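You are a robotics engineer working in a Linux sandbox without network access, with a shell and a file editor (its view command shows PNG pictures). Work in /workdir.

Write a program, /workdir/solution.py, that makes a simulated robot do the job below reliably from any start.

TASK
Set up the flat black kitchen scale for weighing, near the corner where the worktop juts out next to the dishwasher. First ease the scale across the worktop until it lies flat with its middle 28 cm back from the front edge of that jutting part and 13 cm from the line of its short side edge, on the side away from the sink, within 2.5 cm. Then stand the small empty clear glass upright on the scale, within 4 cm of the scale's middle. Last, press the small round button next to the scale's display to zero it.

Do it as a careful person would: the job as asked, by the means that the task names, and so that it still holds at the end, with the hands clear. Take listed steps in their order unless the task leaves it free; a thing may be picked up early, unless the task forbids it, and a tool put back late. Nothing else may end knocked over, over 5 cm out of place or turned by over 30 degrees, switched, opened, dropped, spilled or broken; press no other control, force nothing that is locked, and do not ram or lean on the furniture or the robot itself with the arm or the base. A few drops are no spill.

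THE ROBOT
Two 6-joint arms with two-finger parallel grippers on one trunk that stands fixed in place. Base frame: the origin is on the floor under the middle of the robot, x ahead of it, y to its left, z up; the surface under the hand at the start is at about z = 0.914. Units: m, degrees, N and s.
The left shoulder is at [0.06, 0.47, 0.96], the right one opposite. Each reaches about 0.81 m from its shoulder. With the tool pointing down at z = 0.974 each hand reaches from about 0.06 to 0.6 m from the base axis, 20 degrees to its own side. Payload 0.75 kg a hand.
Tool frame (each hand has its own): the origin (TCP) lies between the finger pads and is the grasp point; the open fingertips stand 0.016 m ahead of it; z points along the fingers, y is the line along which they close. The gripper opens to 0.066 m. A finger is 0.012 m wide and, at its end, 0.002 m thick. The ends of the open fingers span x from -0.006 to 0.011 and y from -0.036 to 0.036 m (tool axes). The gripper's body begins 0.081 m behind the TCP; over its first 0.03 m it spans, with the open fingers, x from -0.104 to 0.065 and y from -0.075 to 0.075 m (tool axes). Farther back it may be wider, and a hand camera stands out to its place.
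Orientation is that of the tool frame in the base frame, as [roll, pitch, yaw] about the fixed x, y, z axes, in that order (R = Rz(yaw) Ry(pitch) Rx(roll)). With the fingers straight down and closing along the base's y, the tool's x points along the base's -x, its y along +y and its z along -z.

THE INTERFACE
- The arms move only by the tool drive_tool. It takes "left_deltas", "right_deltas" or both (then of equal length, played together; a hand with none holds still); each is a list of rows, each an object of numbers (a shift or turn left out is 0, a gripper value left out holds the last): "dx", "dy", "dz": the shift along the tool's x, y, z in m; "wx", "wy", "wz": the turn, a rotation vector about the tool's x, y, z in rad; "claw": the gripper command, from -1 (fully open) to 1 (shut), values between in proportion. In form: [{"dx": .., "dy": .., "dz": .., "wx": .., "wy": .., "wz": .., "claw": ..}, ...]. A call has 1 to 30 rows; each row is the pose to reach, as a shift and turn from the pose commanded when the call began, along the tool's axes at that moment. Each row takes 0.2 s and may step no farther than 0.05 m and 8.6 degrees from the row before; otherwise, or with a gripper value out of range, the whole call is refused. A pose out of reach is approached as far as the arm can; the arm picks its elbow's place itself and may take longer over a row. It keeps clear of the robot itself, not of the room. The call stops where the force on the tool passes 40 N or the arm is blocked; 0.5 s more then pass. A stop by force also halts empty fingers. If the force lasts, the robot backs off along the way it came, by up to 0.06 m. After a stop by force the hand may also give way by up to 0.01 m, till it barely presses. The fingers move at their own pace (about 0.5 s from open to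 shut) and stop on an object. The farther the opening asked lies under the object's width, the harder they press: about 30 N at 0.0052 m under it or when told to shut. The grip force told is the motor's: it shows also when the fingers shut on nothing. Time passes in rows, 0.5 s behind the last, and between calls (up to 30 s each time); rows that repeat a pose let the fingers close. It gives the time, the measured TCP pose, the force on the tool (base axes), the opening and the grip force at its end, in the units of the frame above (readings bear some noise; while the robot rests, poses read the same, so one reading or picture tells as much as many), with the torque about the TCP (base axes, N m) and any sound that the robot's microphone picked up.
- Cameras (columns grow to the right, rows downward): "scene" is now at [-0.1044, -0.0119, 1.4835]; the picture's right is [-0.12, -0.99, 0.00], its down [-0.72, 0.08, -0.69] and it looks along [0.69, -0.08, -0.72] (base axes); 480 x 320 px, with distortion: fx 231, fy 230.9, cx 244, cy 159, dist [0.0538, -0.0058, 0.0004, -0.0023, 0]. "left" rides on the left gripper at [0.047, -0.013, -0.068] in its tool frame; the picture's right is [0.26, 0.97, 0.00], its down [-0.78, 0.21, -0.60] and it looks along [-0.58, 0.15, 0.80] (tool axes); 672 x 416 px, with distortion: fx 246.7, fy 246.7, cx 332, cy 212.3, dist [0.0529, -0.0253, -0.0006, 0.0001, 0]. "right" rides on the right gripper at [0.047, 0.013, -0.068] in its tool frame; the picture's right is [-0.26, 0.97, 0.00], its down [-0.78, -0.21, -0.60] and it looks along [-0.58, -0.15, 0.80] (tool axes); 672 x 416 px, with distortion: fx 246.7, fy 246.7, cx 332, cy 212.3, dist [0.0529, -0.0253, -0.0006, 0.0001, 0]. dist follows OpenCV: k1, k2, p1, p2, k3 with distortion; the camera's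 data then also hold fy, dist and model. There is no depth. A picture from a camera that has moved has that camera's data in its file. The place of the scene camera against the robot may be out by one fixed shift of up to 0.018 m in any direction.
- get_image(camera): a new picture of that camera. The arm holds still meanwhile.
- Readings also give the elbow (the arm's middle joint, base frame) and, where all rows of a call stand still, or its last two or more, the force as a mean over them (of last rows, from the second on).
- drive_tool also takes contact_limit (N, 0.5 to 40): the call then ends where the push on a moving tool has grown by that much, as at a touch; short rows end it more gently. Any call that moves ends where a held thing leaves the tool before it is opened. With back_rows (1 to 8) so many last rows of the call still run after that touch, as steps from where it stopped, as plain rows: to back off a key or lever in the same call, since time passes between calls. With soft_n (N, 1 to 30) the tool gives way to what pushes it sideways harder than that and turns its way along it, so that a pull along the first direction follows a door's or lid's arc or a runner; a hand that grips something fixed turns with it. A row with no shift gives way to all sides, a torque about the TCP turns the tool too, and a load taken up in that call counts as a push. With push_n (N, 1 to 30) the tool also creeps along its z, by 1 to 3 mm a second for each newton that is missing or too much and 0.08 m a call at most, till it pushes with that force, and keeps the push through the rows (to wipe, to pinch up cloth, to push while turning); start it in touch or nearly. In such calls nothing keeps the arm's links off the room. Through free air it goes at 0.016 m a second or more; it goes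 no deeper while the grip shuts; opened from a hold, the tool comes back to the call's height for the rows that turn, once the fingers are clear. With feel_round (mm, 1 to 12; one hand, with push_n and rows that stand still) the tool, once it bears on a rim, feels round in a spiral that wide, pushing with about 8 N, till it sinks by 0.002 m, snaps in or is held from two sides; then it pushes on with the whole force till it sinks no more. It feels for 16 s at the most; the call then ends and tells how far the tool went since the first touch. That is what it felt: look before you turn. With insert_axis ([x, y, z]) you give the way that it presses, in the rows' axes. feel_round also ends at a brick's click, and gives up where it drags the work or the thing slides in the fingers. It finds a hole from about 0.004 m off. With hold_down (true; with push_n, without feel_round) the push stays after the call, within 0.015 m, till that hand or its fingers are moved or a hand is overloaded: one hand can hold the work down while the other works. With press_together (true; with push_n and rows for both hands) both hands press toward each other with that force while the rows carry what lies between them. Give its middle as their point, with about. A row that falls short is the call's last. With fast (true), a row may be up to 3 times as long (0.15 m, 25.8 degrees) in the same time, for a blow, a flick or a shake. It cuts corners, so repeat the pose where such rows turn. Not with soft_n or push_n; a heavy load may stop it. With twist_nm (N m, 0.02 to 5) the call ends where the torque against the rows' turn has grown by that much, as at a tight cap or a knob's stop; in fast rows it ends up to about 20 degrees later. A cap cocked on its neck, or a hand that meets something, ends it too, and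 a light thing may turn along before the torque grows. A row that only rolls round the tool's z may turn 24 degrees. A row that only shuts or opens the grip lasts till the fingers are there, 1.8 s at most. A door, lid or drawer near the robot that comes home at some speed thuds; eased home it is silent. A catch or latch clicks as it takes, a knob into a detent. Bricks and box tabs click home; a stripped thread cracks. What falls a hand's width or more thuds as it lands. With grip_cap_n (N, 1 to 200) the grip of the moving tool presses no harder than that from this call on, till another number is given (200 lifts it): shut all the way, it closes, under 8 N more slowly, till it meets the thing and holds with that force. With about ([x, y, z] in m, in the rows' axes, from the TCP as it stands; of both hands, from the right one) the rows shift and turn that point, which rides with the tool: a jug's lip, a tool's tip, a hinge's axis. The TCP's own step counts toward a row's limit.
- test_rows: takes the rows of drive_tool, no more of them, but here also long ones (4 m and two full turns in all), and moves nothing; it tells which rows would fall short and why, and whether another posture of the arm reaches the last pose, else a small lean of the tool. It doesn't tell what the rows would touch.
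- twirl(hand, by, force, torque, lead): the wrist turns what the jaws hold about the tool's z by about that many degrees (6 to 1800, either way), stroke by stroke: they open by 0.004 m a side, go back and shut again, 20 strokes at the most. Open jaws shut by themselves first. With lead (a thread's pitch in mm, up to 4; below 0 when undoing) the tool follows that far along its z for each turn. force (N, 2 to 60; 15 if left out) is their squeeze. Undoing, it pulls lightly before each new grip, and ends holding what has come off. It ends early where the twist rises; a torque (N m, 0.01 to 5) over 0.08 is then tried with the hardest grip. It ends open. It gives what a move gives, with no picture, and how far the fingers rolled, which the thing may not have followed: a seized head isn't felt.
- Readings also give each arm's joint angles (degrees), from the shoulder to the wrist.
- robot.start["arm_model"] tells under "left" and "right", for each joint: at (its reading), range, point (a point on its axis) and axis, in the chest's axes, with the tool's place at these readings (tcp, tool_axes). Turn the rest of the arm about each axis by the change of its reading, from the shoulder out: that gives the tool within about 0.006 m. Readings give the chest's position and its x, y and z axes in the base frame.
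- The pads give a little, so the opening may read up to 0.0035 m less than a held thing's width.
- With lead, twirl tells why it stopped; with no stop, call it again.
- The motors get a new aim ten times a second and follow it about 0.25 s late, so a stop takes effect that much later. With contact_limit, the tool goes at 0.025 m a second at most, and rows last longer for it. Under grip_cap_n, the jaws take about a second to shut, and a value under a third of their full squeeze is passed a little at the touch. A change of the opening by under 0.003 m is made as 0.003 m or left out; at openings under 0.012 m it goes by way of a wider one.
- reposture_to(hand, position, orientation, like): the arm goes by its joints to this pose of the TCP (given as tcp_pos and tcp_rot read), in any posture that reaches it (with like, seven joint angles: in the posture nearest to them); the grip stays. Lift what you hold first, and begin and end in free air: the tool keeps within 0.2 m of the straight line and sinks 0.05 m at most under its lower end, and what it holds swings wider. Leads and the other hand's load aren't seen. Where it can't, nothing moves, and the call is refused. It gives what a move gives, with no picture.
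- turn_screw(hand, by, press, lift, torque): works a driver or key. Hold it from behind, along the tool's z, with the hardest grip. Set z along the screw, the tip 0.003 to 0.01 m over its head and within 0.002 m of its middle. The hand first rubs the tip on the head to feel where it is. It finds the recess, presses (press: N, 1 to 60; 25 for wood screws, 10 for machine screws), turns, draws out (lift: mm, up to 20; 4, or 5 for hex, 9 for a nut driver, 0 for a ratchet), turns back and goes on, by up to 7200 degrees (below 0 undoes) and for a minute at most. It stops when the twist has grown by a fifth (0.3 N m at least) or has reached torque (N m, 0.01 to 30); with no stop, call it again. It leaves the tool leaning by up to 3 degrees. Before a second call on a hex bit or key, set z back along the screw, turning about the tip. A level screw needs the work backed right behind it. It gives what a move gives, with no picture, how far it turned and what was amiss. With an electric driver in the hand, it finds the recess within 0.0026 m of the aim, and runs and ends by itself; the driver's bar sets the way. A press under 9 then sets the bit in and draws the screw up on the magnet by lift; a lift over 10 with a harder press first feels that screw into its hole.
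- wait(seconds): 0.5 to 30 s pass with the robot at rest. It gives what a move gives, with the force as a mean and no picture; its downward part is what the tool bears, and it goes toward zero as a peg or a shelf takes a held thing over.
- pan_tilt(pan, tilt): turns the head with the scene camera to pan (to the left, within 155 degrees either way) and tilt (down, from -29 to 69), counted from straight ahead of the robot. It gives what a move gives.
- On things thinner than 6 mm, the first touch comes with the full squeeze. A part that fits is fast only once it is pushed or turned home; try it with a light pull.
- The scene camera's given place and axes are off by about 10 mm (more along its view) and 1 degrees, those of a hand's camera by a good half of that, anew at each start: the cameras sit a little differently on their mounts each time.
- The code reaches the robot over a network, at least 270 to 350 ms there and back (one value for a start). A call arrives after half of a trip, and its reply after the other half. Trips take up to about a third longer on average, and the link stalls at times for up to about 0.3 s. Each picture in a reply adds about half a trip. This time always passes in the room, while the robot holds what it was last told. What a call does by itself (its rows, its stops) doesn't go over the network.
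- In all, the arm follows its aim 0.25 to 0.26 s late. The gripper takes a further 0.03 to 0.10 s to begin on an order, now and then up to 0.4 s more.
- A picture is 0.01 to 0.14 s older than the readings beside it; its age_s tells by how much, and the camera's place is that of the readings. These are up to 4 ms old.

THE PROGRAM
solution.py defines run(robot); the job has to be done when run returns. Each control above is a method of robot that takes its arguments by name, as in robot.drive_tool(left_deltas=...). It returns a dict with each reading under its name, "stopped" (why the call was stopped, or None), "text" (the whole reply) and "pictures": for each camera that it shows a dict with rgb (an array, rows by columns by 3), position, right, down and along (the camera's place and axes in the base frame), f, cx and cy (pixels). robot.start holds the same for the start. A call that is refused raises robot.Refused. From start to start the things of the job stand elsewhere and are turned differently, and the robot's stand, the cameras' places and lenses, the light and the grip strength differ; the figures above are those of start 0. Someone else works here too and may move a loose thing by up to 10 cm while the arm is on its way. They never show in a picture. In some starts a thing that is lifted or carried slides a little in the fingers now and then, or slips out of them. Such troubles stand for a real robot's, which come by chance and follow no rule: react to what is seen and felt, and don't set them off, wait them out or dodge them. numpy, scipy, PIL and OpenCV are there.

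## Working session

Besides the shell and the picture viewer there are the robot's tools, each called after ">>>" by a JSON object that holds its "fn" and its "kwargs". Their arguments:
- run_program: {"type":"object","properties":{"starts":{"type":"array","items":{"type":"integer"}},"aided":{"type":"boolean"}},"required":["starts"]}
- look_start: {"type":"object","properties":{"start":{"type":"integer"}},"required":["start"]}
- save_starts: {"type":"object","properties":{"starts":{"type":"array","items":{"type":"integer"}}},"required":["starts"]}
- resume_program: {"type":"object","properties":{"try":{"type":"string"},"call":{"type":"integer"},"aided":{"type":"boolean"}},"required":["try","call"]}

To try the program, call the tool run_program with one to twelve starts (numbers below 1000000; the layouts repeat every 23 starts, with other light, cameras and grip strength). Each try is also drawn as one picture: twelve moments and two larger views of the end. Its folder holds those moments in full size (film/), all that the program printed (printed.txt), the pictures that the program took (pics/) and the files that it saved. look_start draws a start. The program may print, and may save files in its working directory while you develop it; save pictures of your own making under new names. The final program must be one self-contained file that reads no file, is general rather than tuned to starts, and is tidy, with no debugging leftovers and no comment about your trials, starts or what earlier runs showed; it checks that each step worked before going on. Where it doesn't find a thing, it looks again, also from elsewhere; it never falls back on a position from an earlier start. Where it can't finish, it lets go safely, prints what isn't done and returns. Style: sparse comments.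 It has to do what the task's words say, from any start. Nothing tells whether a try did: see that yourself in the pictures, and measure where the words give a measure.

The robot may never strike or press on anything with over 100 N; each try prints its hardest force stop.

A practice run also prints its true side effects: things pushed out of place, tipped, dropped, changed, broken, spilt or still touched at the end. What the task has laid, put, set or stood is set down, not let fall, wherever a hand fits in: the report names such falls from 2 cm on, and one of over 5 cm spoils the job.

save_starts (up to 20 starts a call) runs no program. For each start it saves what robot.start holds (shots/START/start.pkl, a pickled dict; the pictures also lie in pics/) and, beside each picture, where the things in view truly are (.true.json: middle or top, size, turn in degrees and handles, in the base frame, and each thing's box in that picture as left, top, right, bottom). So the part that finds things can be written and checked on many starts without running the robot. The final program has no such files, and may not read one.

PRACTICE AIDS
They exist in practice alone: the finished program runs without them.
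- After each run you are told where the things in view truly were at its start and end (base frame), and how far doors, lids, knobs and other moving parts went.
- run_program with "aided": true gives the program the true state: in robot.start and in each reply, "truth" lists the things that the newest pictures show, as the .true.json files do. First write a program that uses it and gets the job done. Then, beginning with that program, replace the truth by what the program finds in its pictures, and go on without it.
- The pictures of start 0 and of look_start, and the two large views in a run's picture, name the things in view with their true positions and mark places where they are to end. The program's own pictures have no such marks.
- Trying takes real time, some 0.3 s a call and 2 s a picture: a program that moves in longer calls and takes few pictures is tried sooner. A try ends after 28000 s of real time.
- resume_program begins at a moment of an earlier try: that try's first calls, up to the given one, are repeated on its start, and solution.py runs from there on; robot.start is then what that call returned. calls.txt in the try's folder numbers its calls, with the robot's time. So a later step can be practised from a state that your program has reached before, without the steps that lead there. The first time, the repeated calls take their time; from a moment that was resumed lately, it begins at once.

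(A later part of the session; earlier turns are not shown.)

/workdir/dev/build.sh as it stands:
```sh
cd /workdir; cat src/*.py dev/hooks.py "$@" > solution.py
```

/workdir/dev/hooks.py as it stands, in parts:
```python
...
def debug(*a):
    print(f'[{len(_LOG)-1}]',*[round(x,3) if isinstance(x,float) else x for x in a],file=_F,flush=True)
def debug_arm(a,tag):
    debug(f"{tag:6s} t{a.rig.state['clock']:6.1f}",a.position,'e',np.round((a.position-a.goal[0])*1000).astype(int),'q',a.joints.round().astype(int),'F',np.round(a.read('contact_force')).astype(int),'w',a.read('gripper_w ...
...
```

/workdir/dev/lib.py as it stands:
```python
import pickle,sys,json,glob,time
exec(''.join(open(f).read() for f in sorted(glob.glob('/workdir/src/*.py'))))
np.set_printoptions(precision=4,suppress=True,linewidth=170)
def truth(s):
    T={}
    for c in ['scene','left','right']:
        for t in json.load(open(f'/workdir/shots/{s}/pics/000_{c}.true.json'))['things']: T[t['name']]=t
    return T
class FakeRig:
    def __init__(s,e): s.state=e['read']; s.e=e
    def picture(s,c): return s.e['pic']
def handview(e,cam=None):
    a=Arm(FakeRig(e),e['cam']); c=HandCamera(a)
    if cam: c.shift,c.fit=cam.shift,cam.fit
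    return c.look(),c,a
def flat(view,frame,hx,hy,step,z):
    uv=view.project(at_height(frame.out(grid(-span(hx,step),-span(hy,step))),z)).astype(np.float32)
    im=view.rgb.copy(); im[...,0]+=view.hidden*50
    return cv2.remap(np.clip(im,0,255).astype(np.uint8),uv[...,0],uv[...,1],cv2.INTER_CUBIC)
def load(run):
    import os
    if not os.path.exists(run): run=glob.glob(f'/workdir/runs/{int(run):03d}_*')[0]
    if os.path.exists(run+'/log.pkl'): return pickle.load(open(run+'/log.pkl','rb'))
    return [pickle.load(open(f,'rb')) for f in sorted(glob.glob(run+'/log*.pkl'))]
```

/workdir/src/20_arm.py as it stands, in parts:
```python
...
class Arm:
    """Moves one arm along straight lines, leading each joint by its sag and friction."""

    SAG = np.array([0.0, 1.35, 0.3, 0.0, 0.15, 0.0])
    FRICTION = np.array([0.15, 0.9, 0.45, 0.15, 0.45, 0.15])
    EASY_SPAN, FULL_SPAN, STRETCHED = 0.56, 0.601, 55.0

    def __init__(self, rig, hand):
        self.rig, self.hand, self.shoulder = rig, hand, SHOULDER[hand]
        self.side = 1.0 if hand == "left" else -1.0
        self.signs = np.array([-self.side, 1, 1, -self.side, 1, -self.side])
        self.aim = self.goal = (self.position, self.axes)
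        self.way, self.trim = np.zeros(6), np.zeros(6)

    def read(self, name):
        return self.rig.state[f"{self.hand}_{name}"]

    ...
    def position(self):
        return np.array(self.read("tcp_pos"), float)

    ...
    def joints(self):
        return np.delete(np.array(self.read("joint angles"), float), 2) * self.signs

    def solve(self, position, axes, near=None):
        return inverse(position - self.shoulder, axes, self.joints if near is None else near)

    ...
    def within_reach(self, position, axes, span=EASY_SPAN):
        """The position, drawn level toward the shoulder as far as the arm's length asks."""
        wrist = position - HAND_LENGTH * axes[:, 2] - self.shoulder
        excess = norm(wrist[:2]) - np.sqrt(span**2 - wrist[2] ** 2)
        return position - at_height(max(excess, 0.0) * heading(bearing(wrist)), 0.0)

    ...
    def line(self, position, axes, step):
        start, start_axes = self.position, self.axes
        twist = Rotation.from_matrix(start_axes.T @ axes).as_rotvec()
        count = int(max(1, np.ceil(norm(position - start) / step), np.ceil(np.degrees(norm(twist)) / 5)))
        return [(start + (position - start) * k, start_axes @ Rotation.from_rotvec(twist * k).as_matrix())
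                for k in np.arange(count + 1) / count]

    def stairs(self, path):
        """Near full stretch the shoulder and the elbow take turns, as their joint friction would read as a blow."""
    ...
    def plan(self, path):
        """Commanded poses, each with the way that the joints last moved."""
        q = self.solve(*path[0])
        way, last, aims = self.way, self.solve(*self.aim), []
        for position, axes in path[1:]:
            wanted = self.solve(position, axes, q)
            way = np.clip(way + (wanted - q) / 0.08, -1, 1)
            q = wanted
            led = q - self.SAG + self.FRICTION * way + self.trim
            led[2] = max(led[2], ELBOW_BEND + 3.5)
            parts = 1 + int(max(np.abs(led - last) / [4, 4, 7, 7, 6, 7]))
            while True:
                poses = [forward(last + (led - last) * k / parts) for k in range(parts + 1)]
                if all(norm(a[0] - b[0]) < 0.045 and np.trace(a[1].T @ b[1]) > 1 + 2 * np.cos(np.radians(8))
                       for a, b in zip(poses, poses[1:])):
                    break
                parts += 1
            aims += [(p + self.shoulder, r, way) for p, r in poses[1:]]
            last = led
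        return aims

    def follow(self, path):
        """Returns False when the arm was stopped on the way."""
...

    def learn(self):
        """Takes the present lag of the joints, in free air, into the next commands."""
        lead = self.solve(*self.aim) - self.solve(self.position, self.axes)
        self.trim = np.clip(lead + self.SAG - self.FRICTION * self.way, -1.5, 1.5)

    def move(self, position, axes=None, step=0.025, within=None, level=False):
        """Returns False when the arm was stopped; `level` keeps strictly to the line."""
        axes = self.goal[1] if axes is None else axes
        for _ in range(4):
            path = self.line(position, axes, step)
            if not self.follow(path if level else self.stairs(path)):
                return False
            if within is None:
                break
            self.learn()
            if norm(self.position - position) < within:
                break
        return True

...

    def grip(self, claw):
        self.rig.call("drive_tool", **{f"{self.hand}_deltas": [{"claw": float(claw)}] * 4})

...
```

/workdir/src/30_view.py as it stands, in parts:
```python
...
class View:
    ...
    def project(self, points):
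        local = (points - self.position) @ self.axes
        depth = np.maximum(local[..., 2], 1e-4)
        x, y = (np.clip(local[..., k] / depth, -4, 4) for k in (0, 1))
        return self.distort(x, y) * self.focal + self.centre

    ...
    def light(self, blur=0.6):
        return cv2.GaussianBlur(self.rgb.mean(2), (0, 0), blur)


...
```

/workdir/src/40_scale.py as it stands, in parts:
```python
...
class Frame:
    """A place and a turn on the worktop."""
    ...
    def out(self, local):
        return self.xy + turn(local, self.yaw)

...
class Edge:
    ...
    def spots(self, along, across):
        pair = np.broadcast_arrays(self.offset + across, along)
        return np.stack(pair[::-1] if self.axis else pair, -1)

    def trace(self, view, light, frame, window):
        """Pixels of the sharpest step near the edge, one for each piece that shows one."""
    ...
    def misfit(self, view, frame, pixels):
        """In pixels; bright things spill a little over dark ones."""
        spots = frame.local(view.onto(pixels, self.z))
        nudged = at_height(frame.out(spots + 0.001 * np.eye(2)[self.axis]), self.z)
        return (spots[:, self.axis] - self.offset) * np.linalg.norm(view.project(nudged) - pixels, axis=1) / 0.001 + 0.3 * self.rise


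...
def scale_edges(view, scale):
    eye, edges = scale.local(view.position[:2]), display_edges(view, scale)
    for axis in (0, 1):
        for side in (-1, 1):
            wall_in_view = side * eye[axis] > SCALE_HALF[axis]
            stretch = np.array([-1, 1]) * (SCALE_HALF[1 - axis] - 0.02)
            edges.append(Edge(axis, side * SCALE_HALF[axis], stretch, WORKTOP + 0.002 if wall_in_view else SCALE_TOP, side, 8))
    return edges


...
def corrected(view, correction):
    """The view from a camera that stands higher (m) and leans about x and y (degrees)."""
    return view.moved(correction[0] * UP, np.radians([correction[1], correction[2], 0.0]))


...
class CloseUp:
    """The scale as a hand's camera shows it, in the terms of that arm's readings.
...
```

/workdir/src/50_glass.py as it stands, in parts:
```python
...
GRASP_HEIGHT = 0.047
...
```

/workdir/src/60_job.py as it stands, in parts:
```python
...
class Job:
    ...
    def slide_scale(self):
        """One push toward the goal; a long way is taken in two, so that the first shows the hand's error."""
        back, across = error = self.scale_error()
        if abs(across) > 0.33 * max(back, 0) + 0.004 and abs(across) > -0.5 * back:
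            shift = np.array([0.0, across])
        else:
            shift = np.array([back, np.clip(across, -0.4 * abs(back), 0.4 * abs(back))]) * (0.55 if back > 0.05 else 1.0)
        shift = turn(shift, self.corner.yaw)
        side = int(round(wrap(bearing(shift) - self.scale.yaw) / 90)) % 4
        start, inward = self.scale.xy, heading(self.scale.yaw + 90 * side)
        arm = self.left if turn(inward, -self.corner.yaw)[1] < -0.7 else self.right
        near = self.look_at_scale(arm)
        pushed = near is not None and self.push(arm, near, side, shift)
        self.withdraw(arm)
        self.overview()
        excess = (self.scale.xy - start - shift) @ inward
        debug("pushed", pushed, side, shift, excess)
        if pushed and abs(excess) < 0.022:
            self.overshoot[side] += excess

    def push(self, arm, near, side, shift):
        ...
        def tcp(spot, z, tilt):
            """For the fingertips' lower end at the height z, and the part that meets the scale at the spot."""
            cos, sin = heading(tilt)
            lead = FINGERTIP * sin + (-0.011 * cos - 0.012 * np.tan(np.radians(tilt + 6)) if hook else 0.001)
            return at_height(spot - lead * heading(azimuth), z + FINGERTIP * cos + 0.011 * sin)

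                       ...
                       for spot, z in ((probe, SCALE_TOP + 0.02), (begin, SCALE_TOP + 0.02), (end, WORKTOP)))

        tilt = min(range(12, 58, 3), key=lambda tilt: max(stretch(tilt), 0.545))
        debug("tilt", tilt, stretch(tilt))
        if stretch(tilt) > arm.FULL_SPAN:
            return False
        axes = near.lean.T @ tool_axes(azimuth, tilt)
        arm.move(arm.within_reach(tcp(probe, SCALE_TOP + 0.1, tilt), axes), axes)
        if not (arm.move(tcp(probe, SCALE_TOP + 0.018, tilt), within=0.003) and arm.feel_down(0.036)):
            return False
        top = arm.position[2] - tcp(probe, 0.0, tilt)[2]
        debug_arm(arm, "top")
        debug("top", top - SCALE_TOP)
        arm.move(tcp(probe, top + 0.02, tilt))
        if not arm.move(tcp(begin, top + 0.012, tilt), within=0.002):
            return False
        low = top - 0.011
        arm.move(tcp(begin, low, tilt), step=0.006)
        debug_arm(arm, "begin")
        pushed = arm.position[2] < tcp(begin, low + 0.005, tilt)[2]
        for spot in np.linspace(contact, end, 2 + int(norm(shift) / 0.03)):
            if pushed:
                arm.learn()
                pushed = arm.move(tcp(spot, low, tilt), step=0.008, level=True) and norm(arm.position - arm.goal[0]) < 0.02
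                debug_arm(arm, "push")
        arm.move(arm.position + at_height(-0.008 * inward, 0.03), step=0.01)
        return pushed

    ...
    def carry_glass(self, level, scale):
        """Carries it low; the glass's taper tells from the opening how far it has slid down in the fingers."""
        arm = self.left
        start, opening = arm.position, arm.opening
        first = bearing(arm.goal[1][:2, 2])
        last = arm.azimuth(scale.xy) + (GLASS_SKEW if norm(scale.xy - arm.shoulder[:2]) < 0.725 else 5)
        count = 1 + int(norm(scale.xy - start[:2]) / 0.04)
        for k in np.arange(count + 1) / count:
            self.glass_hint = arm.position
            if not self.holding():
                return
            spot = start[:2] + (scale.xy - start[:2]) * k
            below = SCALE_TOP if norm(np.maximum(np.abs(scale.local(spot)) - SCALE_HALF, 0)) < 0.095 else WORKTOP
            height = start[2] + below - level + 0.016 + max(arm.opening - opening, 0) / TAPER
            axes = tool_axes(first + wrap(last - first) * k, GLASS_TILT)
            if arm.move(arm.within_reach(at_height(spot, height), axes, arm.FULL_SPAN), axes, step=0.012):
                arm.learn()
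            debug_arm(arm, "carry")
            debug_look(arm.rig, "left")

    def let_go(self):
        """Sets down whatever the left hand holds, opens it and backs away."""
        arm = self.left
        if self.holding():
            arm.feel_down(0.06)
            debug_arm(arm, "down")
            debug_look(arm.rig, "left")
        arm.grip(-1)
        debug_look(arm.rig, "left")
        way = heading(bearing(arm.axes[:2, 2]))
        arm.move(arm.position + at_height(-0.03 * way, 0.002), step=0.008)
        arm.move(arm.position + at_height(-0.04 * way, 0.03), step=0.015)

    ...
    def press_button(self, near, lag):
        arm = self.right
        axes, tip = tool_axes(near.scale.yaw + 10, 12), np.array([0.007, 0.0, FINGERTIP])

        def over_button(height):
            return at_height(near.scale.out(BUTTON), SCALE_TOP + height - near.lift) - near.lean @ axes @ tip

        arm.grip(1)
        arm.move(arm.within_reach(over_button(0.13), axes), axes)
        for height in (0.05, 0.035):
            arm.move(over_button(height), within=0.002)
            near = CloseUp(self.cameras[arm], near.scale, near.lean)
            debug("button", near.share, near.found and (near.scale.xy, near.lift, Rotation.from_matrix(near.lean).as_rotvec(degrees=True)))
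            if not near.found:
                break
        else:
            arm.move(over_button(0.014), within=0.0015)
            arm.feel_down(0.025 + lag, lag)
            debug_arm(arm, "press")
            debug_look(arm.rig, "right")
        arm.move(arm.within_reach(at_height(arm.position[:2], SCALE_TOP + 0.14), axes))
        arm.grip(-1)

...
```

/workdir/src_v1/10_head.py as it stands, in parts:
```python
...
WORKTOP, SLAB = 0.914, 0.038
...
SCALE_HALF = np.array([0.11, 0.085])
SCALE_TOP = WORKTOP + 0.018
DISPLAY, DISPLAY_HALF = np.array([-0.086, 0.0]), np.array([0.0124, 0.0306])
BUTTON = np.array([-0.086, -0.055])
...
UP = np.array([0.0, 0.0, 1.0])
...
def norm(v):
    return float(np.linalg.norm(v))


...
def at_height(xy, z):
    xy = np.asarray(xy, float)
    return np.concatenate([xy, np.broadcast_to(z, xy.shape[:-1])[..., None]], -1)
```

```bash
cd /workdir; cat $(ls -d runs/*|tail -1)/dbg.txt
```

```text
[0]    TRUTH right scale[ 0.459 -0.079  0.923]y-90t0 glass[0.633 0.206 0.952]y-122t0
[1] scale error [ 0.1465 -0.0403] [ 0.456  -0.0763] 0.677 -0.859 False
[2] close right 0.545 (array([ 0.4572, -0.071 ]), 0.0119, array([ 3.6,  3.3, -3.4])) [-0.0103  0.0016  0.0127] 0.869
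[2] tilt 12 0.544
[2] felt [5.7 3.2 2.7 3.4 2.7 1.4 0.3 0.1]
[2] top    t  33.8 [ 0.4092 -0.0698  0.9506] e [0 2 7] q [ 54  31  67 -15  75  54] F [ 5 11 19] w 0.065
[2] top 0.001
[2] begin  t  39.5 [ 0.3177 -0.0471  0.9463] e [0 0 7] q [ 65  26  77 -16  73  66] F [2 2 7] w 0.066
[3] scale error [ 0.1468 -0.0409] [ 0.4566 -0.0766] 0.646 -0.893 False
[3] pushed False 0 [ 0.0802 -0.0234] -0.079
[4] close right 0.591 (array([ 0.454 , -0.0844]), 0.0058, array([ 1.7,  2.1, -1.2])) [-0.0103  0.0016  0.0127] 0.869
[4] tilt 12 0.532
[4] felt [ 7.8  1.4  3.2  2.2  3.7  1.4  0.1 -0.1]
[4] top    t  76.4 [ 0.4071 -0.0842  0.9511] e [1 1 7] q [ 53  28  72 -13  73  56] F [ 4  9 21] w 0.066
[4] top 0.001
[4] begin  t  82.2 [ 0.3161 -0.0622  0.9463] e [ 2 -1  6] q [ 63  22  82 -14  70  67] F [1 2 6] w 0.066
[5] scale error [ 0.1471 -0.0431] [ 0.4559 -0.0747] 0.67 -1.097 False
[5] pushed False 0 [ 0.0804 -0.0238] -0.081
[6] close right 0.523 (array([ 0.457 , -0.0708]), 0.0117, array([ 3.6,  3.3, -3.4])) [-0.0103  0.0016  0.0127] 0.869
[6] tilt 12 0.544
[6] felt [ 5.9  2.9  3.8  2.5  1.7  2.3 -0.   0.1]
[6] top    t 120.3 [ 0.4091 -0.0696  0.9508] e [0 2 7] q [ 54  32  66 -15  75  54] F [-1  1 13] w 0.065
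[6] top 0.001
[6] begin  t 128.2 [ 0.3172 -0.0482  0.9443] e [ 0 -1  5] q [ 65  26  78 -16  73  66] F [2 2 6] w 0.066
[6] push   t 129.9 [ 0.3415 -0.0482  0.9407] e [-1 -1  1] q [ 62  29  73 -16  74  63] F [-10 -18  -4] w 0.066
[6] push   t 131.6 [ 0.3636 -0.0496  0.94  ] e [-6  6  0] q [ 60  30  70 -15  74  60] F [-14 -16   2] w 0.066
[6] push   t 133.5 [ 0.3981 -0.0645  0.94  ] e [ 2 -1  0] q [ 56  32  68 -15  74  56] F [-13 -13  -1] w 0.066
[6] push   t 135.1 [ 0.4194 -0.072   0.9397] e [-3  0  0] q [ 53  33  65 -14  75  54] F [-14 -15  -3] w 0.066
[7]    TRUTH scene scale[ 0.533 -0.104  0.923]y-93t0 glass[0.633 0.206 0.952]y-122t0
[7] scale error [ 0.0689 -0.0174] [ 0.5326 -0.0964] -1.928 -0.565 True
[7] pushed True 0 [ 0.0805 -0.0253] -0.004
[8] close right 0.591 (array([ 0.5314, -0.0986]), 0.0109, array([ 3.5,  2.7, -3.5])) [-0.0103  0.0016  0.0127] 0.869
[8] tilt 24 0.54
[8] felt [0.8 2.  3.3 2.1 3.8 2.5 0.7]
[8] top    t 168.7 [ 0.4803 -0.0984  0.9516] e [ 0 -1  4] q [ 49  31  69 -24  64  53] F [ 0  0 10] w 0.066
[8] top 0.001
[8] begin  t 174.5 [ 0.3936 -0.0683  0.9469] e [0 1 6] q [ 59  26  80 -27  64  66] F [1 1 6] w 0.066
[9] scale error [ 0.0689 -0.017 ] [ 0.5333 -0.0979] -1.877 -0.488 True
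[9] pushed False 0 [ 0.0378 -0.0099] -0.037
[10] close right 0.591 (array([ 0.5264, -0.0874]), 0.0135, array([ 4.4,  3.6, -1.5])) [-0.0103  0.0016  0.0127] 0.869
[10] tilt 24 0.545
[10] felt [7.5 3.8 1.6 2.  4.3 0.3 0.1 0.1]
[10] top    t 211.2 [ 0.4762 -0.0855  0.9517] e [1 0 7] q [ 51  33  67 -26  66  57] F [ 5 10 16] w 0.065
[10] top 0.001
[10] begin  t 217.0 [ 0.3887 -0.0559  0.9477] e [0 3 7] q [ 61  28  77 -28  66  68] F [1 2 7] w 0.066
[11] scale error [ 0.069  -0.0173] [ 0.533  -0.0968] -1.93 -0.576 True
[11] pushed False 0 [ 0.0378 -0.0097] -0.038
[12] close right 0.568 (array([ 0.5279, -0.0873]), 0.0111, array([ 4.7,  3.2, -1.8])) [-0.0103  0.0016  0.0127] 0.869
[12] tilt 27 0.538
[12] felt [ 5.6  3.   2.9  3.2  4.1 -0.1  0.5 -0. ]
[12] top    t 252.3 [ 0.4767 -0.0845  0.9521] e [1 1 7] q [ 52  32  69 -29  64  59] F [-1  0 13] w 0.065
[12] top 0.001
[12] begin  t 258.3 [ 0.3906 -0.0578  0.9484] e [1 0 7] q [ 62  27  78 -31  65  70] F [0 2 6] w 0.066
[13] scale error [ 0.0689 -0.0175] [ 0.5324 -0.0961] -1.938 -0.599 True
[13] pushed False 0 [ 0.0379 -0.0099] -0.039
[14] close right 0.614 (array([ 0.5269, -0.0876]), 0.0126, array([ 4.5,  3.5, -1.6])) [-0.0103  0.0016  0.0127] 0.869
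[14] tilt 27 0.538
[14] felt [5.  3.2 2.3 4.3 1.4 1.9 0.1 0.1]
[14] top    t 290.8 [ 0.476  -0.0862  0.9521] e [1 0 7] q [ 52  32  69 -29  64  59] F [-2 -2 11] w 0.066
[14] top 0.001
[14] begin  t 296.6 [ 0.3882 -0.0577  0.9479] e [0 0 7] q [ 62  27  79 -32  65  71] F [-1  3  7] w 0.066
[15] scale error [ 0.069  -0.0175] [ 0.5321 -0.0962] -1.991 -0.574 True
[15] pushed False 0 [ 0.0378 -0.01  ] -0.038
[16] close right 0.591 (array([ 0.5269, -0.0886]), 0.0139, array([ 4.2,  3.6, -1.7])) [-0.0103  0.0016  0.0127] 0.869
[16] tilt 24 0.545
[16] felt [3.1 3.4 2.3 3.4 4.6 0.7 0.3]
[16] top    t 328.0 [ 0.475  -0.0859  0.9519] e [0 1 4] q [ 51  33  67 -26  66  56] F [ 4  6 11] w 0.066
[16] top 0.001
[16] begin  t 334.8 [ 0.3883 -0.0581  0.9474] e [-1  1  7] q [ 61  28  77 -28  66  68] F [0 2 6] w 0.066
[17] scale error [ 0.0689 -0.0178] [ 0.5329 -0.0958] -2.004 -0.689 True
[17] pushed False 0 [ 0.0379 -0.01  ] -0.037
[18] close right 0.568 (array([ 0.5312, -0.0972]), 0.0116, array([ 3.6,  2.8, -3.4])) [-0.0103  0.0016  0.0127] 0.869
[18] tilt 24 0.541
[18] felt [ 9.7  0.8  1.6  3.5  2.2  1.8 -0.   0.1]
[18] top    t 368.5 [ 0.4801 -0.0939  0.9515] e [0 2 6] q [ 49  32  68 -24  64  53] F [ 5 11 18] w 0.066
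[18] top 0.0
[18] begin  t 374.2 [ 0.3942 -0.0684  0.9473] e [ 1 -1  7] q [ 59  26  79 -27  64  66] F [0 3 6] w 0.066
[19] scale error [ 0.0687 -0.0171] [ 0.5339 -0.0975] -1.964 -0.507 True
[19] pushed False 0 [ 0.0377 -0.0102] -0.037
[20] close right 0.568 (array([ 0.5311, -0.0972]), 0.0117, array([ 3.6,  2.8, -3.4])) [-0.0103  0.0016  0.0127] 0.869
[20] tilt 24 0.541
[20] felt [ 5.7  3.3  3.3  3.8  2.5  0.9  0.3 -0.1]
[20] top    t 406.9 [ 0.4804 -0.095   0.9516] e [1 1 7] q [ 49  32  69 -24  64  53] F [ 4  9 18] w 0.066
[20] top 0.001
[20] begin  t 412.7 [ 0.3938 -0.066   0.9481] e [0 2 8] q [ 59  26  79 -27  64  65] F [1 2 7] w 0.066
[21] scale error [ 0.069  -0.0172] [ 0.5328 -0.0972] -1.946 -0.519 True
[21] pushed False 0 [ 0.0377 -0.0098] -0.039
```

```bash
cd /workdir; python3 dev/t9.py 13 2 4 8 10
```

```text
2 right 0.55 0.52 0.52 0.34 0.41 (array([-0.   ,  0.007]), 0.0119, array([ 3.608,  3.235, -4.075])) 4.2 [-0.01   0.002  0.013] 0.87
4 right 0.5 0.52 0.5 0.39 0.43 (array([-0.   ,  0.007]), 0.0111, array([ 3.693,  3.182, -4.086])) 5.4 [-0.01   0.002  0.013] 0.87
8 right 0.59 0.59 0.61 0.39 0.55 (array([-0.004,  0.013]), 0.0124, array([ 4.457,  3.375, -2.805])) 5.0 [-0.01   0.002  0.013] 0.87
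10 right 0.57 0.57 0.57 0.57 0.5 (array([0.001, 0.003]), 0.0101, array([ 3.631,  2.508, -4.717])) 3.3 [-0.01   0.002  0.013] 0.87
```

View /workdir/pics/v.png

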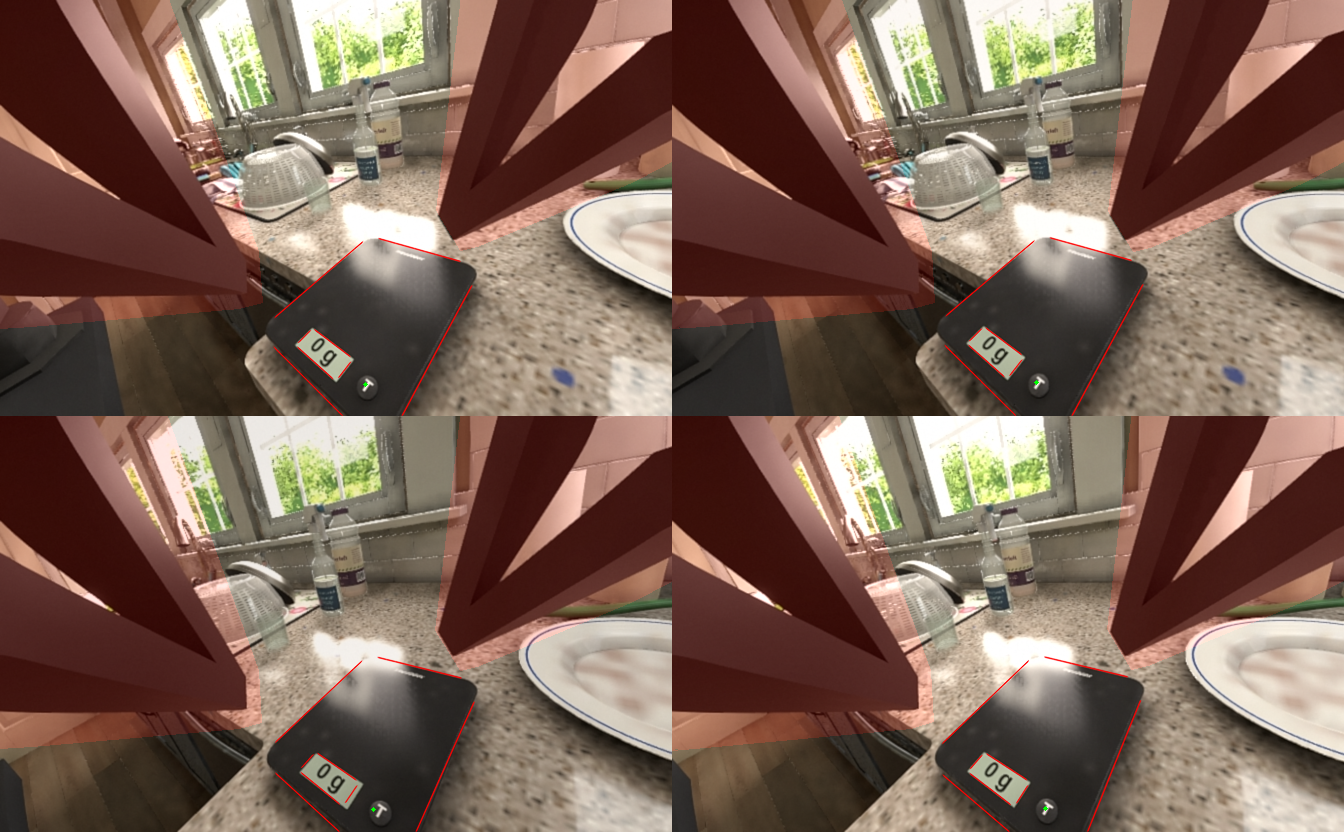

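```bash
cd /workdir; cat > dev/t12.py <<'E'
exec(open('/workdir/dev/lib.py').read())
ims=[]
for run,i,j in (('13',10,0),('12',33,0),('12',15,2)):
    L=load(run); v0,c,a=handview(L[j]); e=L[i]; v,c,a=handview(e,c); t=e['truth']['kitchen scale']
    n=CloseUp(c,Frame(np.array(t['centre'][:2]),t['yaw']+90))
    K=4; im=cv2.resize(np.uint8(255*(v.rgb/255)**.6),None,fx=K,fy=K,interpolation=cv2.INTER_CUBIC)
    for ed in scale_edges(n.view,n.seen):
        p=n.view.project(at_height(n.seen.out(ed.spots(np.linspace(*ed.stretch,9),0)),ed.z))*K+1.5
        cv2.polylines(im,[np.int32(p)],False,(255,0,0),1)
        for q in ed.trace(n.view,v.light(),n.seen,.008)*K+1.5: cv2.circle(im,tuple(np.int32(q)),2,(0,255,0),-1)
    u=np.int32(n.view.project(at_height(n.seen.xy,SCALE_TOP))*K)
    ims.append(im[0:760,u[0]-400:u[0]+480][::-1,::-1])
cv2.imwrite('pics/v.png',np.vstack([np.hstack(ims[:2]),np.hstack([ims[2],ims[2]*0])])[...,::-1])
E
python3 dev/t12.py
```

```text
(no output)
```

View /workdir/pics/v.png

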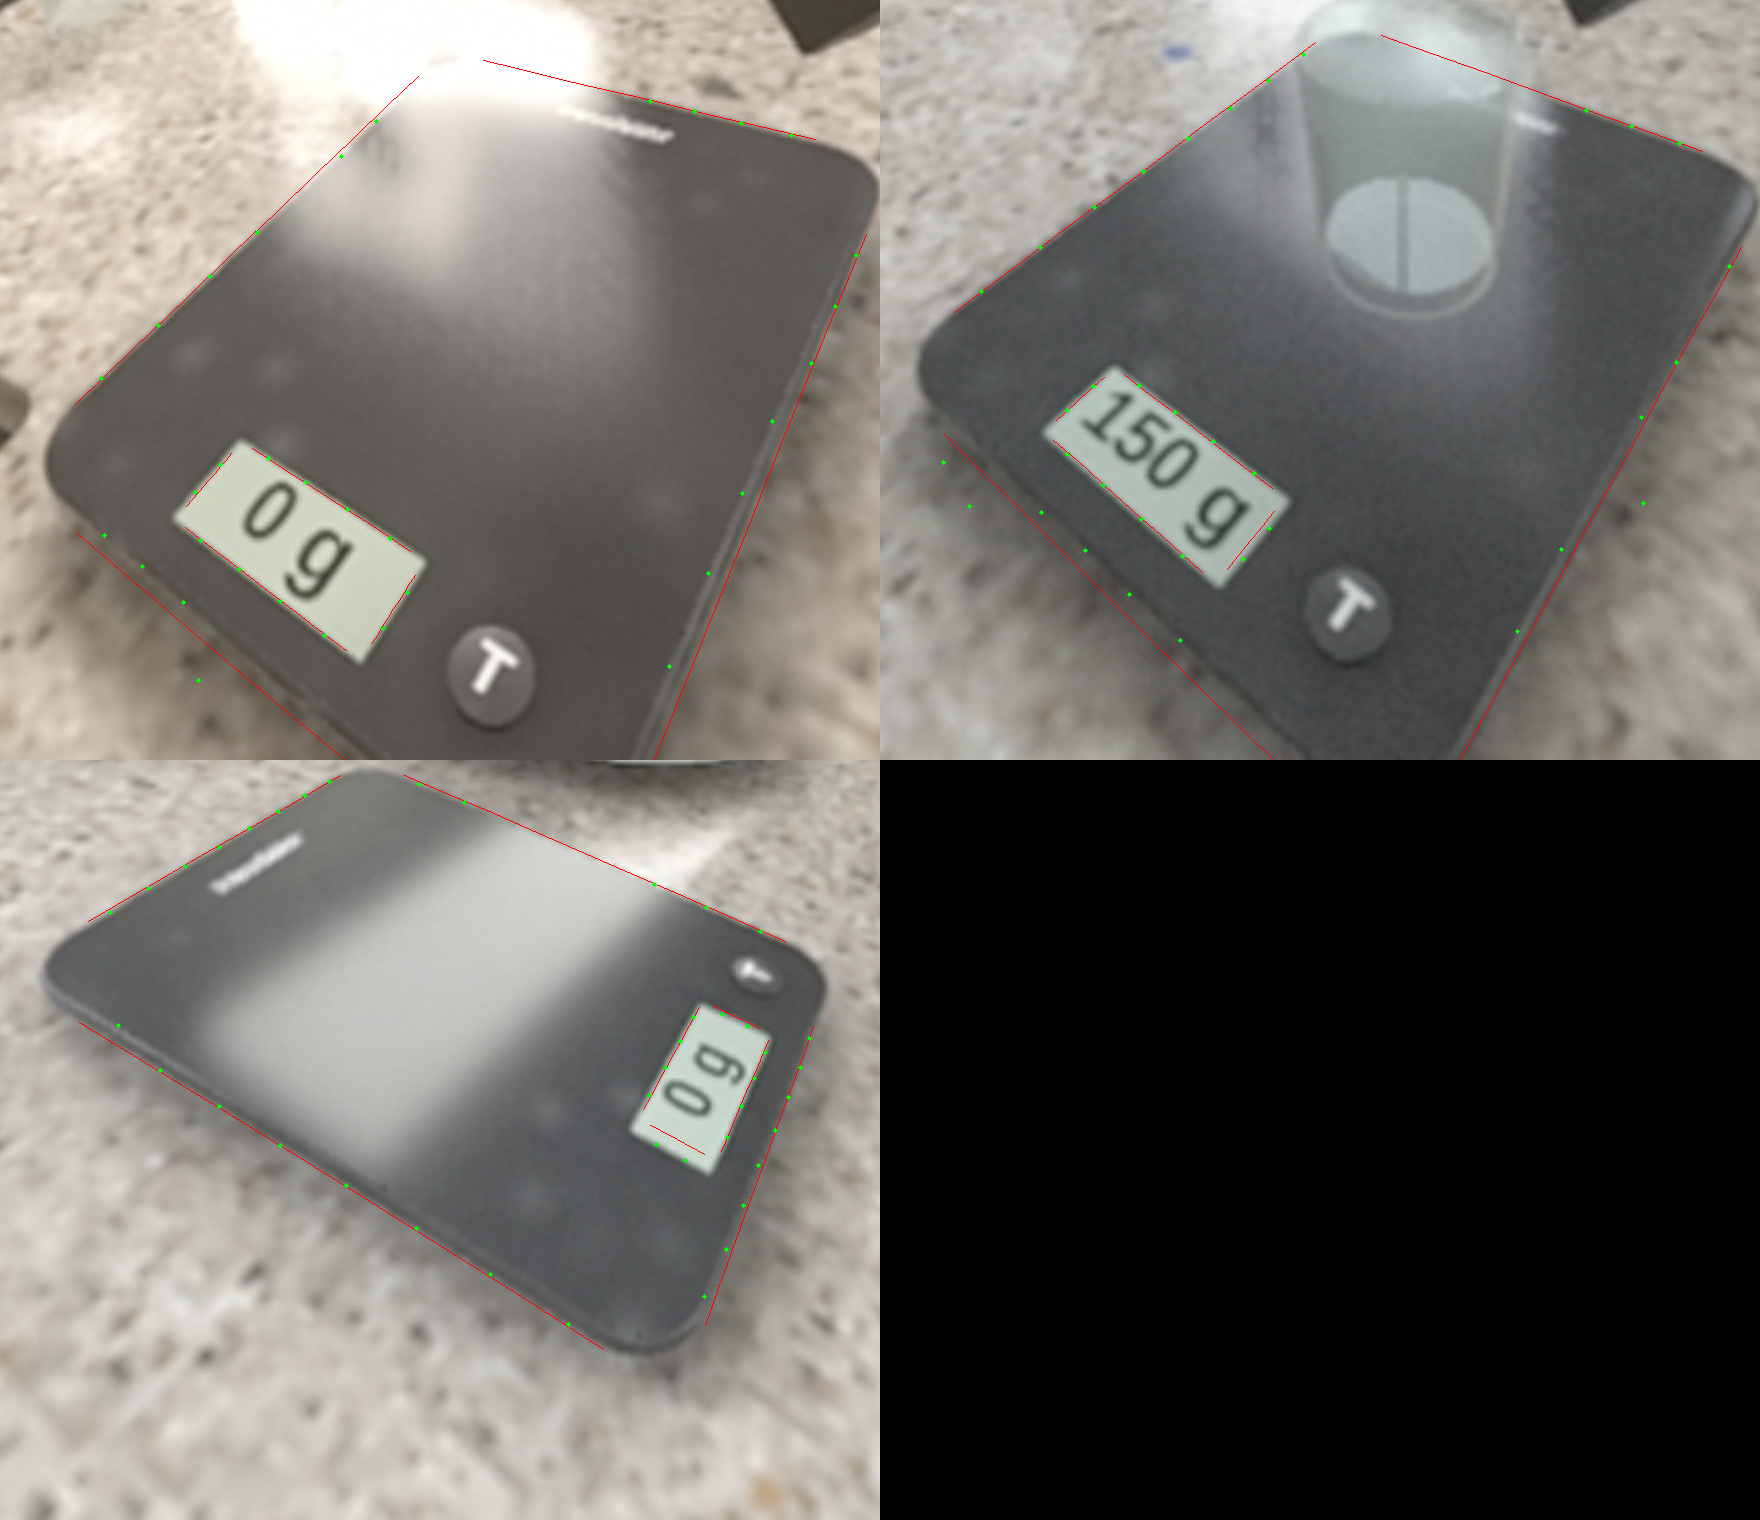

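```bash
cd /workdir; sed -i 's/WORKTOP + 0.002 if wall_in_view else SCALE_TOP/SCALE_TOP - PLATE * wall_in_view/' src/40_scale.py; sed -i 's/^SCALE_TOP = WORKTOP + 0.018/SCALE_TOP, PLATE = WORKTOP + 0.018, 0.006/' src/10_head.py
cat > dev/t13.py <<'E'
exec(open('/workdir/dev/lib.py').read())
D=[]
for run,idx,j in (('13',(2,4,8,10),0),('12',(5,7,10,33),0),('12',(2,13,15),2),('10',(2,),0)):
    L=load(run); v0,c,a=handview(L[j])
    for i in idx:
        e=L[i]; v,c,a=handview(e,c); t=e['truth']['kitchen scale']
        n=CloseUp(c,Frame(np.array(t['centre'][:2]),t['yaw']+90))
        print(run,i,round(n.share,2),n.scale.xy-t['centre'][:2],round(n.lift,4),Rotation.from_matrix(n.lean).as_rotvec(degrees=True).round(1))
        D.append((n,[ed.trace(n.view,v.light(),n.seen,.003) for ed in scale_edges(n.view,n.seen)]))
def res(x):
    global PLATE,DISPLAY,DISPLAY_HALF
    PLATE=x[0]; DISPLAY=np.array([x[1],x[4]]); DISPLAY_HALF=x[2:4]; out=[]
    for (n,px),p in zip(D,x[5:].reshape(-1,6)):
        v=corrected(n.view,p[:3]); f=Frame(n.seen.xy+p[3:5],n.seen.yaw+p[5])
        out+=[ed.misfit(v,f,q) for ed,q in zip(scale_edges(v,f),px)]
    return np.concatenate(out)
x0=np.concatenate([[PLATE,DISPLAY[0],*DISPLAY_HALF,0],np.zeros(6*len(D))])
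r=least_squares(res,x0,loss='cauchy',f_scale=.4,x_scale=np.concatenate([[.001]*5]+[[.005,1,1,.005,.005,1]]*len(D)),max_nfev=40)
print(r.x[:5],np.median(np.abs(r.fun)))
E
python3 dev/t13.py
```

```text
13 2 0.61 [0.0016 0.0023] 0.0055 [ 3.7  2.1 -4.1]
13 4 0.61 [-0.0008  0.0077] 0.0097 [ 4.   3.1 -3.9]
13 8 0.66 [0.0002 0.0026] 0.0075 [ 3.7  2.2 -4.1]
13 10 0.68 [-0.0001  0.0027] 0.0082 [ 3.6  2.3 -4. ]
12 5 0.82 [0.0012 0.0018] 0.0022 [-2.3 -2.6  3.9]
12 7 0.82 [0.0016 0.0018] 0.0019 [-2.4 -2.6  3.9]
12 10 0.7 [-0.0009  0.0047] 0.0029 [-2.1 -2.5  4.8]
12 33 0.75 [0.0004 0.0025] 0.0036 [-2.3 -2.2  4.2]
12 2 0.84 [ 0.0006 -0.0073] 0.0065 [-1.1  1.6 -2.1]
12 13 0.91 [-0.0001 -0.0085] 0.0058 [-1.1  1.4 -2.6]
12 15 0.91 [-0.0004 -0.0084] 0.0059 [-1.   1.5 -2.6]
10 2 0.82 [-0.003   0.0015] 0.0031 [-0.9 -0.7  4.8]
[ 0.0064 -0.0865  0.0121  0.0304  0.0001] 0.09541422815286207
```

```bash
cd /workdir; sed -i 's/WORKTOP + 0.018, 0.006$/WORKTOP + 0.018, 0.0064/; s/np.array(\[-0.086, 0.0\]), np.array(\[0.0124, 0.0306\])/np.array([-0.0865, 0.0]), np.array([0.0121, 0.0304])/' src/10_head.py; python3 dev/t8.py shots; python3 dev/t8.py 12 13 | cut -c1-100 | head -24
python3 - <<'E'
s=open('src/20_arm.py').read()
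s=s.replace('''    SAG = np.array([0.0, 1.35, 0.3, 0.0, 0.15, 0.0])
''','''    SAG = np.array([0.0, 1.35, 0.3, 0.0, 0.15, 0.0])
''')
s=s.replace("        self.way, self.trim = np.zeros(6), np.zeros(6)\n\n    def read","        self.way = np.zeros(6)\n        self.leads = np.array([-self.SAG - self.FRICTION, -self.SAG + self.FRICTION])\n\n    def read")
s=s.replace("        self.trim = np.zeros(6)\n","")
s=s.replace("self.way, self.trim = np.zeros(6), np.zeros(6)","self.way = np.zeros(6)")
s=s.replace("led = q - self.SAG + self.FRICTION * way + self.trim","led = q + (self.leads[0] * (1 - way) + self.leads[1] * (1 + way)) / 2")
a=s.index("    def learn("); b=s.index("    def move(")
s=s[:a]+'''    def learn(self):
        """Takes each joint's present lag as its lead for the way that it last moved."""
        lag = self.solve(*self.aim) - self.solve(self.position, self.axes)
        for row, way in enumerate((-1, 1)):
            usual = -self.SAG + way * self.FRICTION
            moved = self.way * way > 0.9
            self.leads[row, moved] = np.clip(lag, usual - 1.2, usual + 1.2)[moved]

'''+s[b:]
a=s.index("    def move("); b=s.index("    def grip(")
s=s[:a]+'''    def move(self, position, axes=None, step=0.025, within=np.inf, level=False):
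        """Returns False when the arm was stopped; `level` keeps strictly to the line."""
        axes = self.goal[1] if axes is None else axes
        for _ in range(4):
            path = self.line(position, axes, step)
            if not self.follow(path if level else self.stairs(path)):
                return False
            self.learn()
            if norm(self.position - position) < within:
                break
        return True

    def feel_down(self, lowest, lag=0.004):
        """Sinks in small steps to the height `lowest`; True if the tool stalls before, `lag` behind its aim."""
        (start, axes), heights = self.goal, [self.position[2]]
        while heights[-1] > lowest:
            sunk, gone = 0.003 * len(heights), heights[0] - heights[-1]
            behind = sunk - 0.003 - gone
            if behind > 0.02 or (behind > lag and gone > 0.002 and len(heights) > 2 and heights[-3] - heights[-1] < 0.002):
                debug("felt", np.round(-np.diff(heights) * 1000, 1))
                return True
            if not self.follow([self.goal, (start - sunk * UP, axes)]):
                return True
            heights.append(self.position[2])
        debug("felt nothing", np.round(-np.diff(heights) * 1000, 1))
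        return False

'''+s[b:]
open('src/20_arm.py','w').write(s)
s=open('src/60_job.py').read()
s=s.replace("arm.feel_down(0.036)","arm.feel_down(tcp(probe, SCALE_TOP - 0.014, tilt)[2])")
s=s.replace('''        arm.move(tcp(begin, low, tilt), step=0.006)
        debug_arm(arm, "begin")
        pushed = arm.position[2] < tcp(begin, low + 0.005, tilt)[2]
''','''        pushed = not arm.feel_down(tcp(begin, low + 0.003, tilt)[2])
        debug_arm(arm, "begin")
''').replace('''                arm.learn()
                pushed =''','''                pushed =''')
s=s.replace('''            if arm.move(arm.within_reach(at_height(spot, height), axes, arm.FULL_SPAN), axes, step=0.012):
                arm.learn()
''','''            arm.move(arm.within_reach(at_height(spot, height), axes, arm.FULL_SPAN), axes, step=0.012)
''')
s=s.replace("arm.feel_down(0.06)","arm.feel_down(WORKTOP + GRASP_HEIGHT - 0.02)")
s=s.replace("arm.feel_down(0.025 + lag, lag)","arm.feel_down(over_button(-0.012)[2], lag)")
open('src/60_job.py','w').write(s)
s=open('dev/hooks.py').read()
s+='''_LAG=open('lag.txt','w'); _learn=Arm.learn
def _l2(self):
    print(self.side,*self.joints.round(1),*(self.solve(*self.aim)-self.solve(self.position,self.axes)).round(2),*self.way.round(1),*((self.position-self.goal[0])*1000).round(1),*np.round(self.read('contact_force')),self.opening,file=_LAG,flush=True); _learn(self)
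Arm.learn=_l2
'''
open('dev/hooks.py','w').write(s)
E
sh dev/build.sh
```

```text
0 rel [ 1. -1.] abs [-8. 11.]  [0.98] [0.98 0.94] 2.2
1 rel [ 2. 16.] abs [-3. -6.] hidden [0.91] [0.91 0.86] 2.2
2 rel [-0.  1.] abs [4. 0.]  [0.98] [0.98 0.94] 2.0
3 rel [ 1. -0.] abs [-13. -12.]  [0.89] [0.89 0.88] 1.9
4 rel [ 1. -0.] abs [-2. 14.]  [0.89] [0.89 0.91] 2.2
5 rel [2. 4.] abs [-7. -2.] hidden [1.] [1.   0.86] 2.1
6 rel [ 2. -0.] abs [-19. -23.]  [0.89] [0.89 0.91] 2.3
7 rel [ 3. -1.] abs [ 4. 19.]  [0.91] [0.91 0.97] 2.1
8 rel [ 2. -0.] abs [ 4. 12.]  [0.98] [0.98 0.94] 2.0
9 rel [1. 1.] abs [-2. -7.]  [0.82] [0.82 0.94] 2.0
10 rel [2. 2.] abs [-6. -0.]  [0.86] [0.86 0.91] 3.1
11 rel [ 2. -1.] abs [-4. -3.]  [0.98] [0.98 0.88] 2.1
12 rel [ 3. -1.] abs [-7.  4.]  [0.98] [1.   0.94] 2.6
13 rel [ 3. -1.] abs [-8.  6.]  [0.95] [0.98 0.94] 2.3
14 rel [ 3. -0.] abs [-0.  3.]  [0.89] [0.89 0.74] 2.4
15 rel [ 1. -0.] abs [ 2. -1.]  [0.89] [0.89 0.97] 1.8
16 rel [1. 9.] abs [11. 13.] hidden [0.73] [0.73] [0.73] [0.73] [0.73 0.89] 7.9
17 rel [1. 8.] abs [-5.  4.] hidden [0.89] [0.89 0.93] 1.9
18 rel [ 3. 22.] abs [-5.  0.] hidden [0.91] [0.91 0.93] 2.2
19 rel [ 1. -0.] abs [-11.   2.]  [0.8] [0.8] [0.8] [0.8] [0.82 0.94] 6.6
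20 rel [-2.  3.] abs [-10.  -0.]  [0.82] [0.82 0.94] 2.2
21 rel [ 1. -0.] abs [5. 6.]  [0.82] [0.82 0.88] 2.7
22 rel [ 1. -0.] abs [-11.  -2.]  [0.84] [0.84 0.91] 2.2
12 1 rel [ 2. -1.] abs [-8. 11.]  [1.] [1.   0.91] 2.1
12 3 rel [-0.  2.] abs [-4.  9.]  [0.89] [0.89 0.91] 2.4
12 4 rel [0. 0.] abs [-4. 11.]  [0.8] [0.89] [0.86 0.91] 3.9
12 6 rel [1. 0.] abs [-4. 11.]  [0.89] [0.89 0.91] 2.5
12 8 rel [1. 1.] abs [-4.  7.]  [0.95] [0.95 0.97] 2.2
12 9 rel [1. 1.] abs [-5.  8.]  [0.89] [0.89 0.91] 2.2
12 11 NONE [0.5] [0.57] [0.5] [0.57]
12 12 rel [ 1. -0.] abs [-6. 13.]  [0.89] [0.95 0.91] 2.4
12 14 rel [ 1. -0.] abs [-5. 13.]  [0.89] [0.95 0.91] 2.3
12 25 rel [2. 1.] abs [-15.   4.]  [0.77] [0.77] [0.75] [0.77] [0.73 0.91] 6.2
12 26 rel [2. 1.] abs [-10.   6.]  [0.77] [0.77] [0.59] [0.77] [0.73 0.91] 5.6
12 27 rel [1. 1.] abs [-8.  7.]  [0.7] [0.7] [0.73] [0.73] [0.75 0.91] 7.3
12 28 rel [0. 1.] abs [-6.  7.]  [0.75] [0.75] [0.7] [0.75] [0.73 0.91] 6.1
12 29 rel [1. 1.] abs [-7.  7.]  [0.8] [0.8] [0.73] [0.8] [0.77 0.91] 5.6
12 30 rel [1. 1.] abs [-7.  7.]  [0.75] [0.8] [0.75] [0.75] [0.8  0.91] 6.0
12 32 rel [ 1. -0.] abs [-5. 13.]  [0.86] [0.89 0.91] 2.3
13 1 rel [6. 1.] abs [-3. -0.] hidden [1.] [1.   0.79] 2.2
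13 3 rel [7. 1.] abs [-6.  2.] hidden [0.95] [0.95 0.71] 2.6
13 5 rel [ 6. -1.] abs [-2.  1.] hidden [0.98] [0.95 0.75] 2.4
13 7 rel [ 3. -2.] abs [-3.  8.]  [0.91] [0.86 0.88] 3.4
13 9 rel [ 2. -2.] abs [-0.  8.]  [0.89] [0.86 0.88] 2.1
13 11 rel [ 2. -1.] abs [-0.  7.]  [0.86] [0.84 0.88] 2.4
13 13 rel [ 3. -1.] abs [-3.  6.]  [0.89] [0.93 0.88] 2.2
13 15 rel [ 2. -2.] abs [-2.  9.]  [0.89] [0.86 0.88] 2.4
```

>>> {"fn": "run_program", "kwargs": {"starts": [5], "aided": true}}

```text
start 5: the program ran to its end; ended at 245 s after 108 calls; force stops 0; side effects: none; picture: runs/014_start5/film.png
truly, at the start (base frame, m): kitchen scale middle [0.459, -0.079, 0.923], turned -90.0 degrees; near end of the bench top [0.755, -0.045, 0.914], turned -90.0 degrees; juice glass middle [0.633, 0.206, 0.952], turned -122.0 degrees; kitchen scale tare button middle [0.373, -0.134, 0.933], slid to -0.0 (shut 0.0, open 0.002); dishwasher start button middle [0.477, 0.182, 0.808], slid to -0.0 (shut 0.0, open 0.003); dishwasher quick button middle [0.477, 0.24, 0.808], slid to -0.0 (shut 0.0, open 0.003); dishwasher power button middle [0.477, 0.298, 0.808], slid to -0.0 (shut 0.0, open 0.003)
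truly, at the end (base frame, m): kitchen scale middle [0.568, -0.103, 0.923], turned -91.0 degrees; near end of the bench top [0.755, -0.045, 0.914], turned -90.0 degrees; juice glass middle [0.633, 0.206, 0.952], turned -122.0 degrees; kitchen scale tare button middle [0.481, -0.157, 0.933], slid to -0.0 (shut 0.0, open 0.002); salad spinner bowl middle [0.688, 0.442, 0.984], turned -90.0 degrees; salad spinner basket middle [0.688, 0.442, 0.977], turned -90.0 degrees; striped tea towel middle [0.578, 0.698, 0.929], its own corners [[0.607, 0.805, 0.843], [0.414, 0.666, 0.861], [0.611, 0.6, 0.921], [0.476, 0.711, 0.941]], 25% lying open
truly, parts that move: kitchen scale tare button slides from 0 (shut) to 2 (open) mm: -0 at the start, -0 to -0 on the way, -0 at the end; dishwasher start button slides from 0 (shut) to 3 (open) mm: -0 at the start, -0 to -0 on the way, -0 at the end; dishwasher quick button slides from 0 (shut) to 3 (open) mm: -0 at the start, -0 to -0 on the way, -0 at the end; dishwasher power button slides from 0 (shut) to 3 (open) mm: -0 at the start, -0 to -0 on the way, -0 at the end; cutlery drawer slides from 0 (shut) to 590 (open) mm: 0 at the start, 0 to 0 on the way, 0 at the end; spray trigger turns from 0 (shut) to 22 (open) degrees: -0 at the start, -0 to -0 on the way, -0 at the end
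Not done: the scale is not at its place
```

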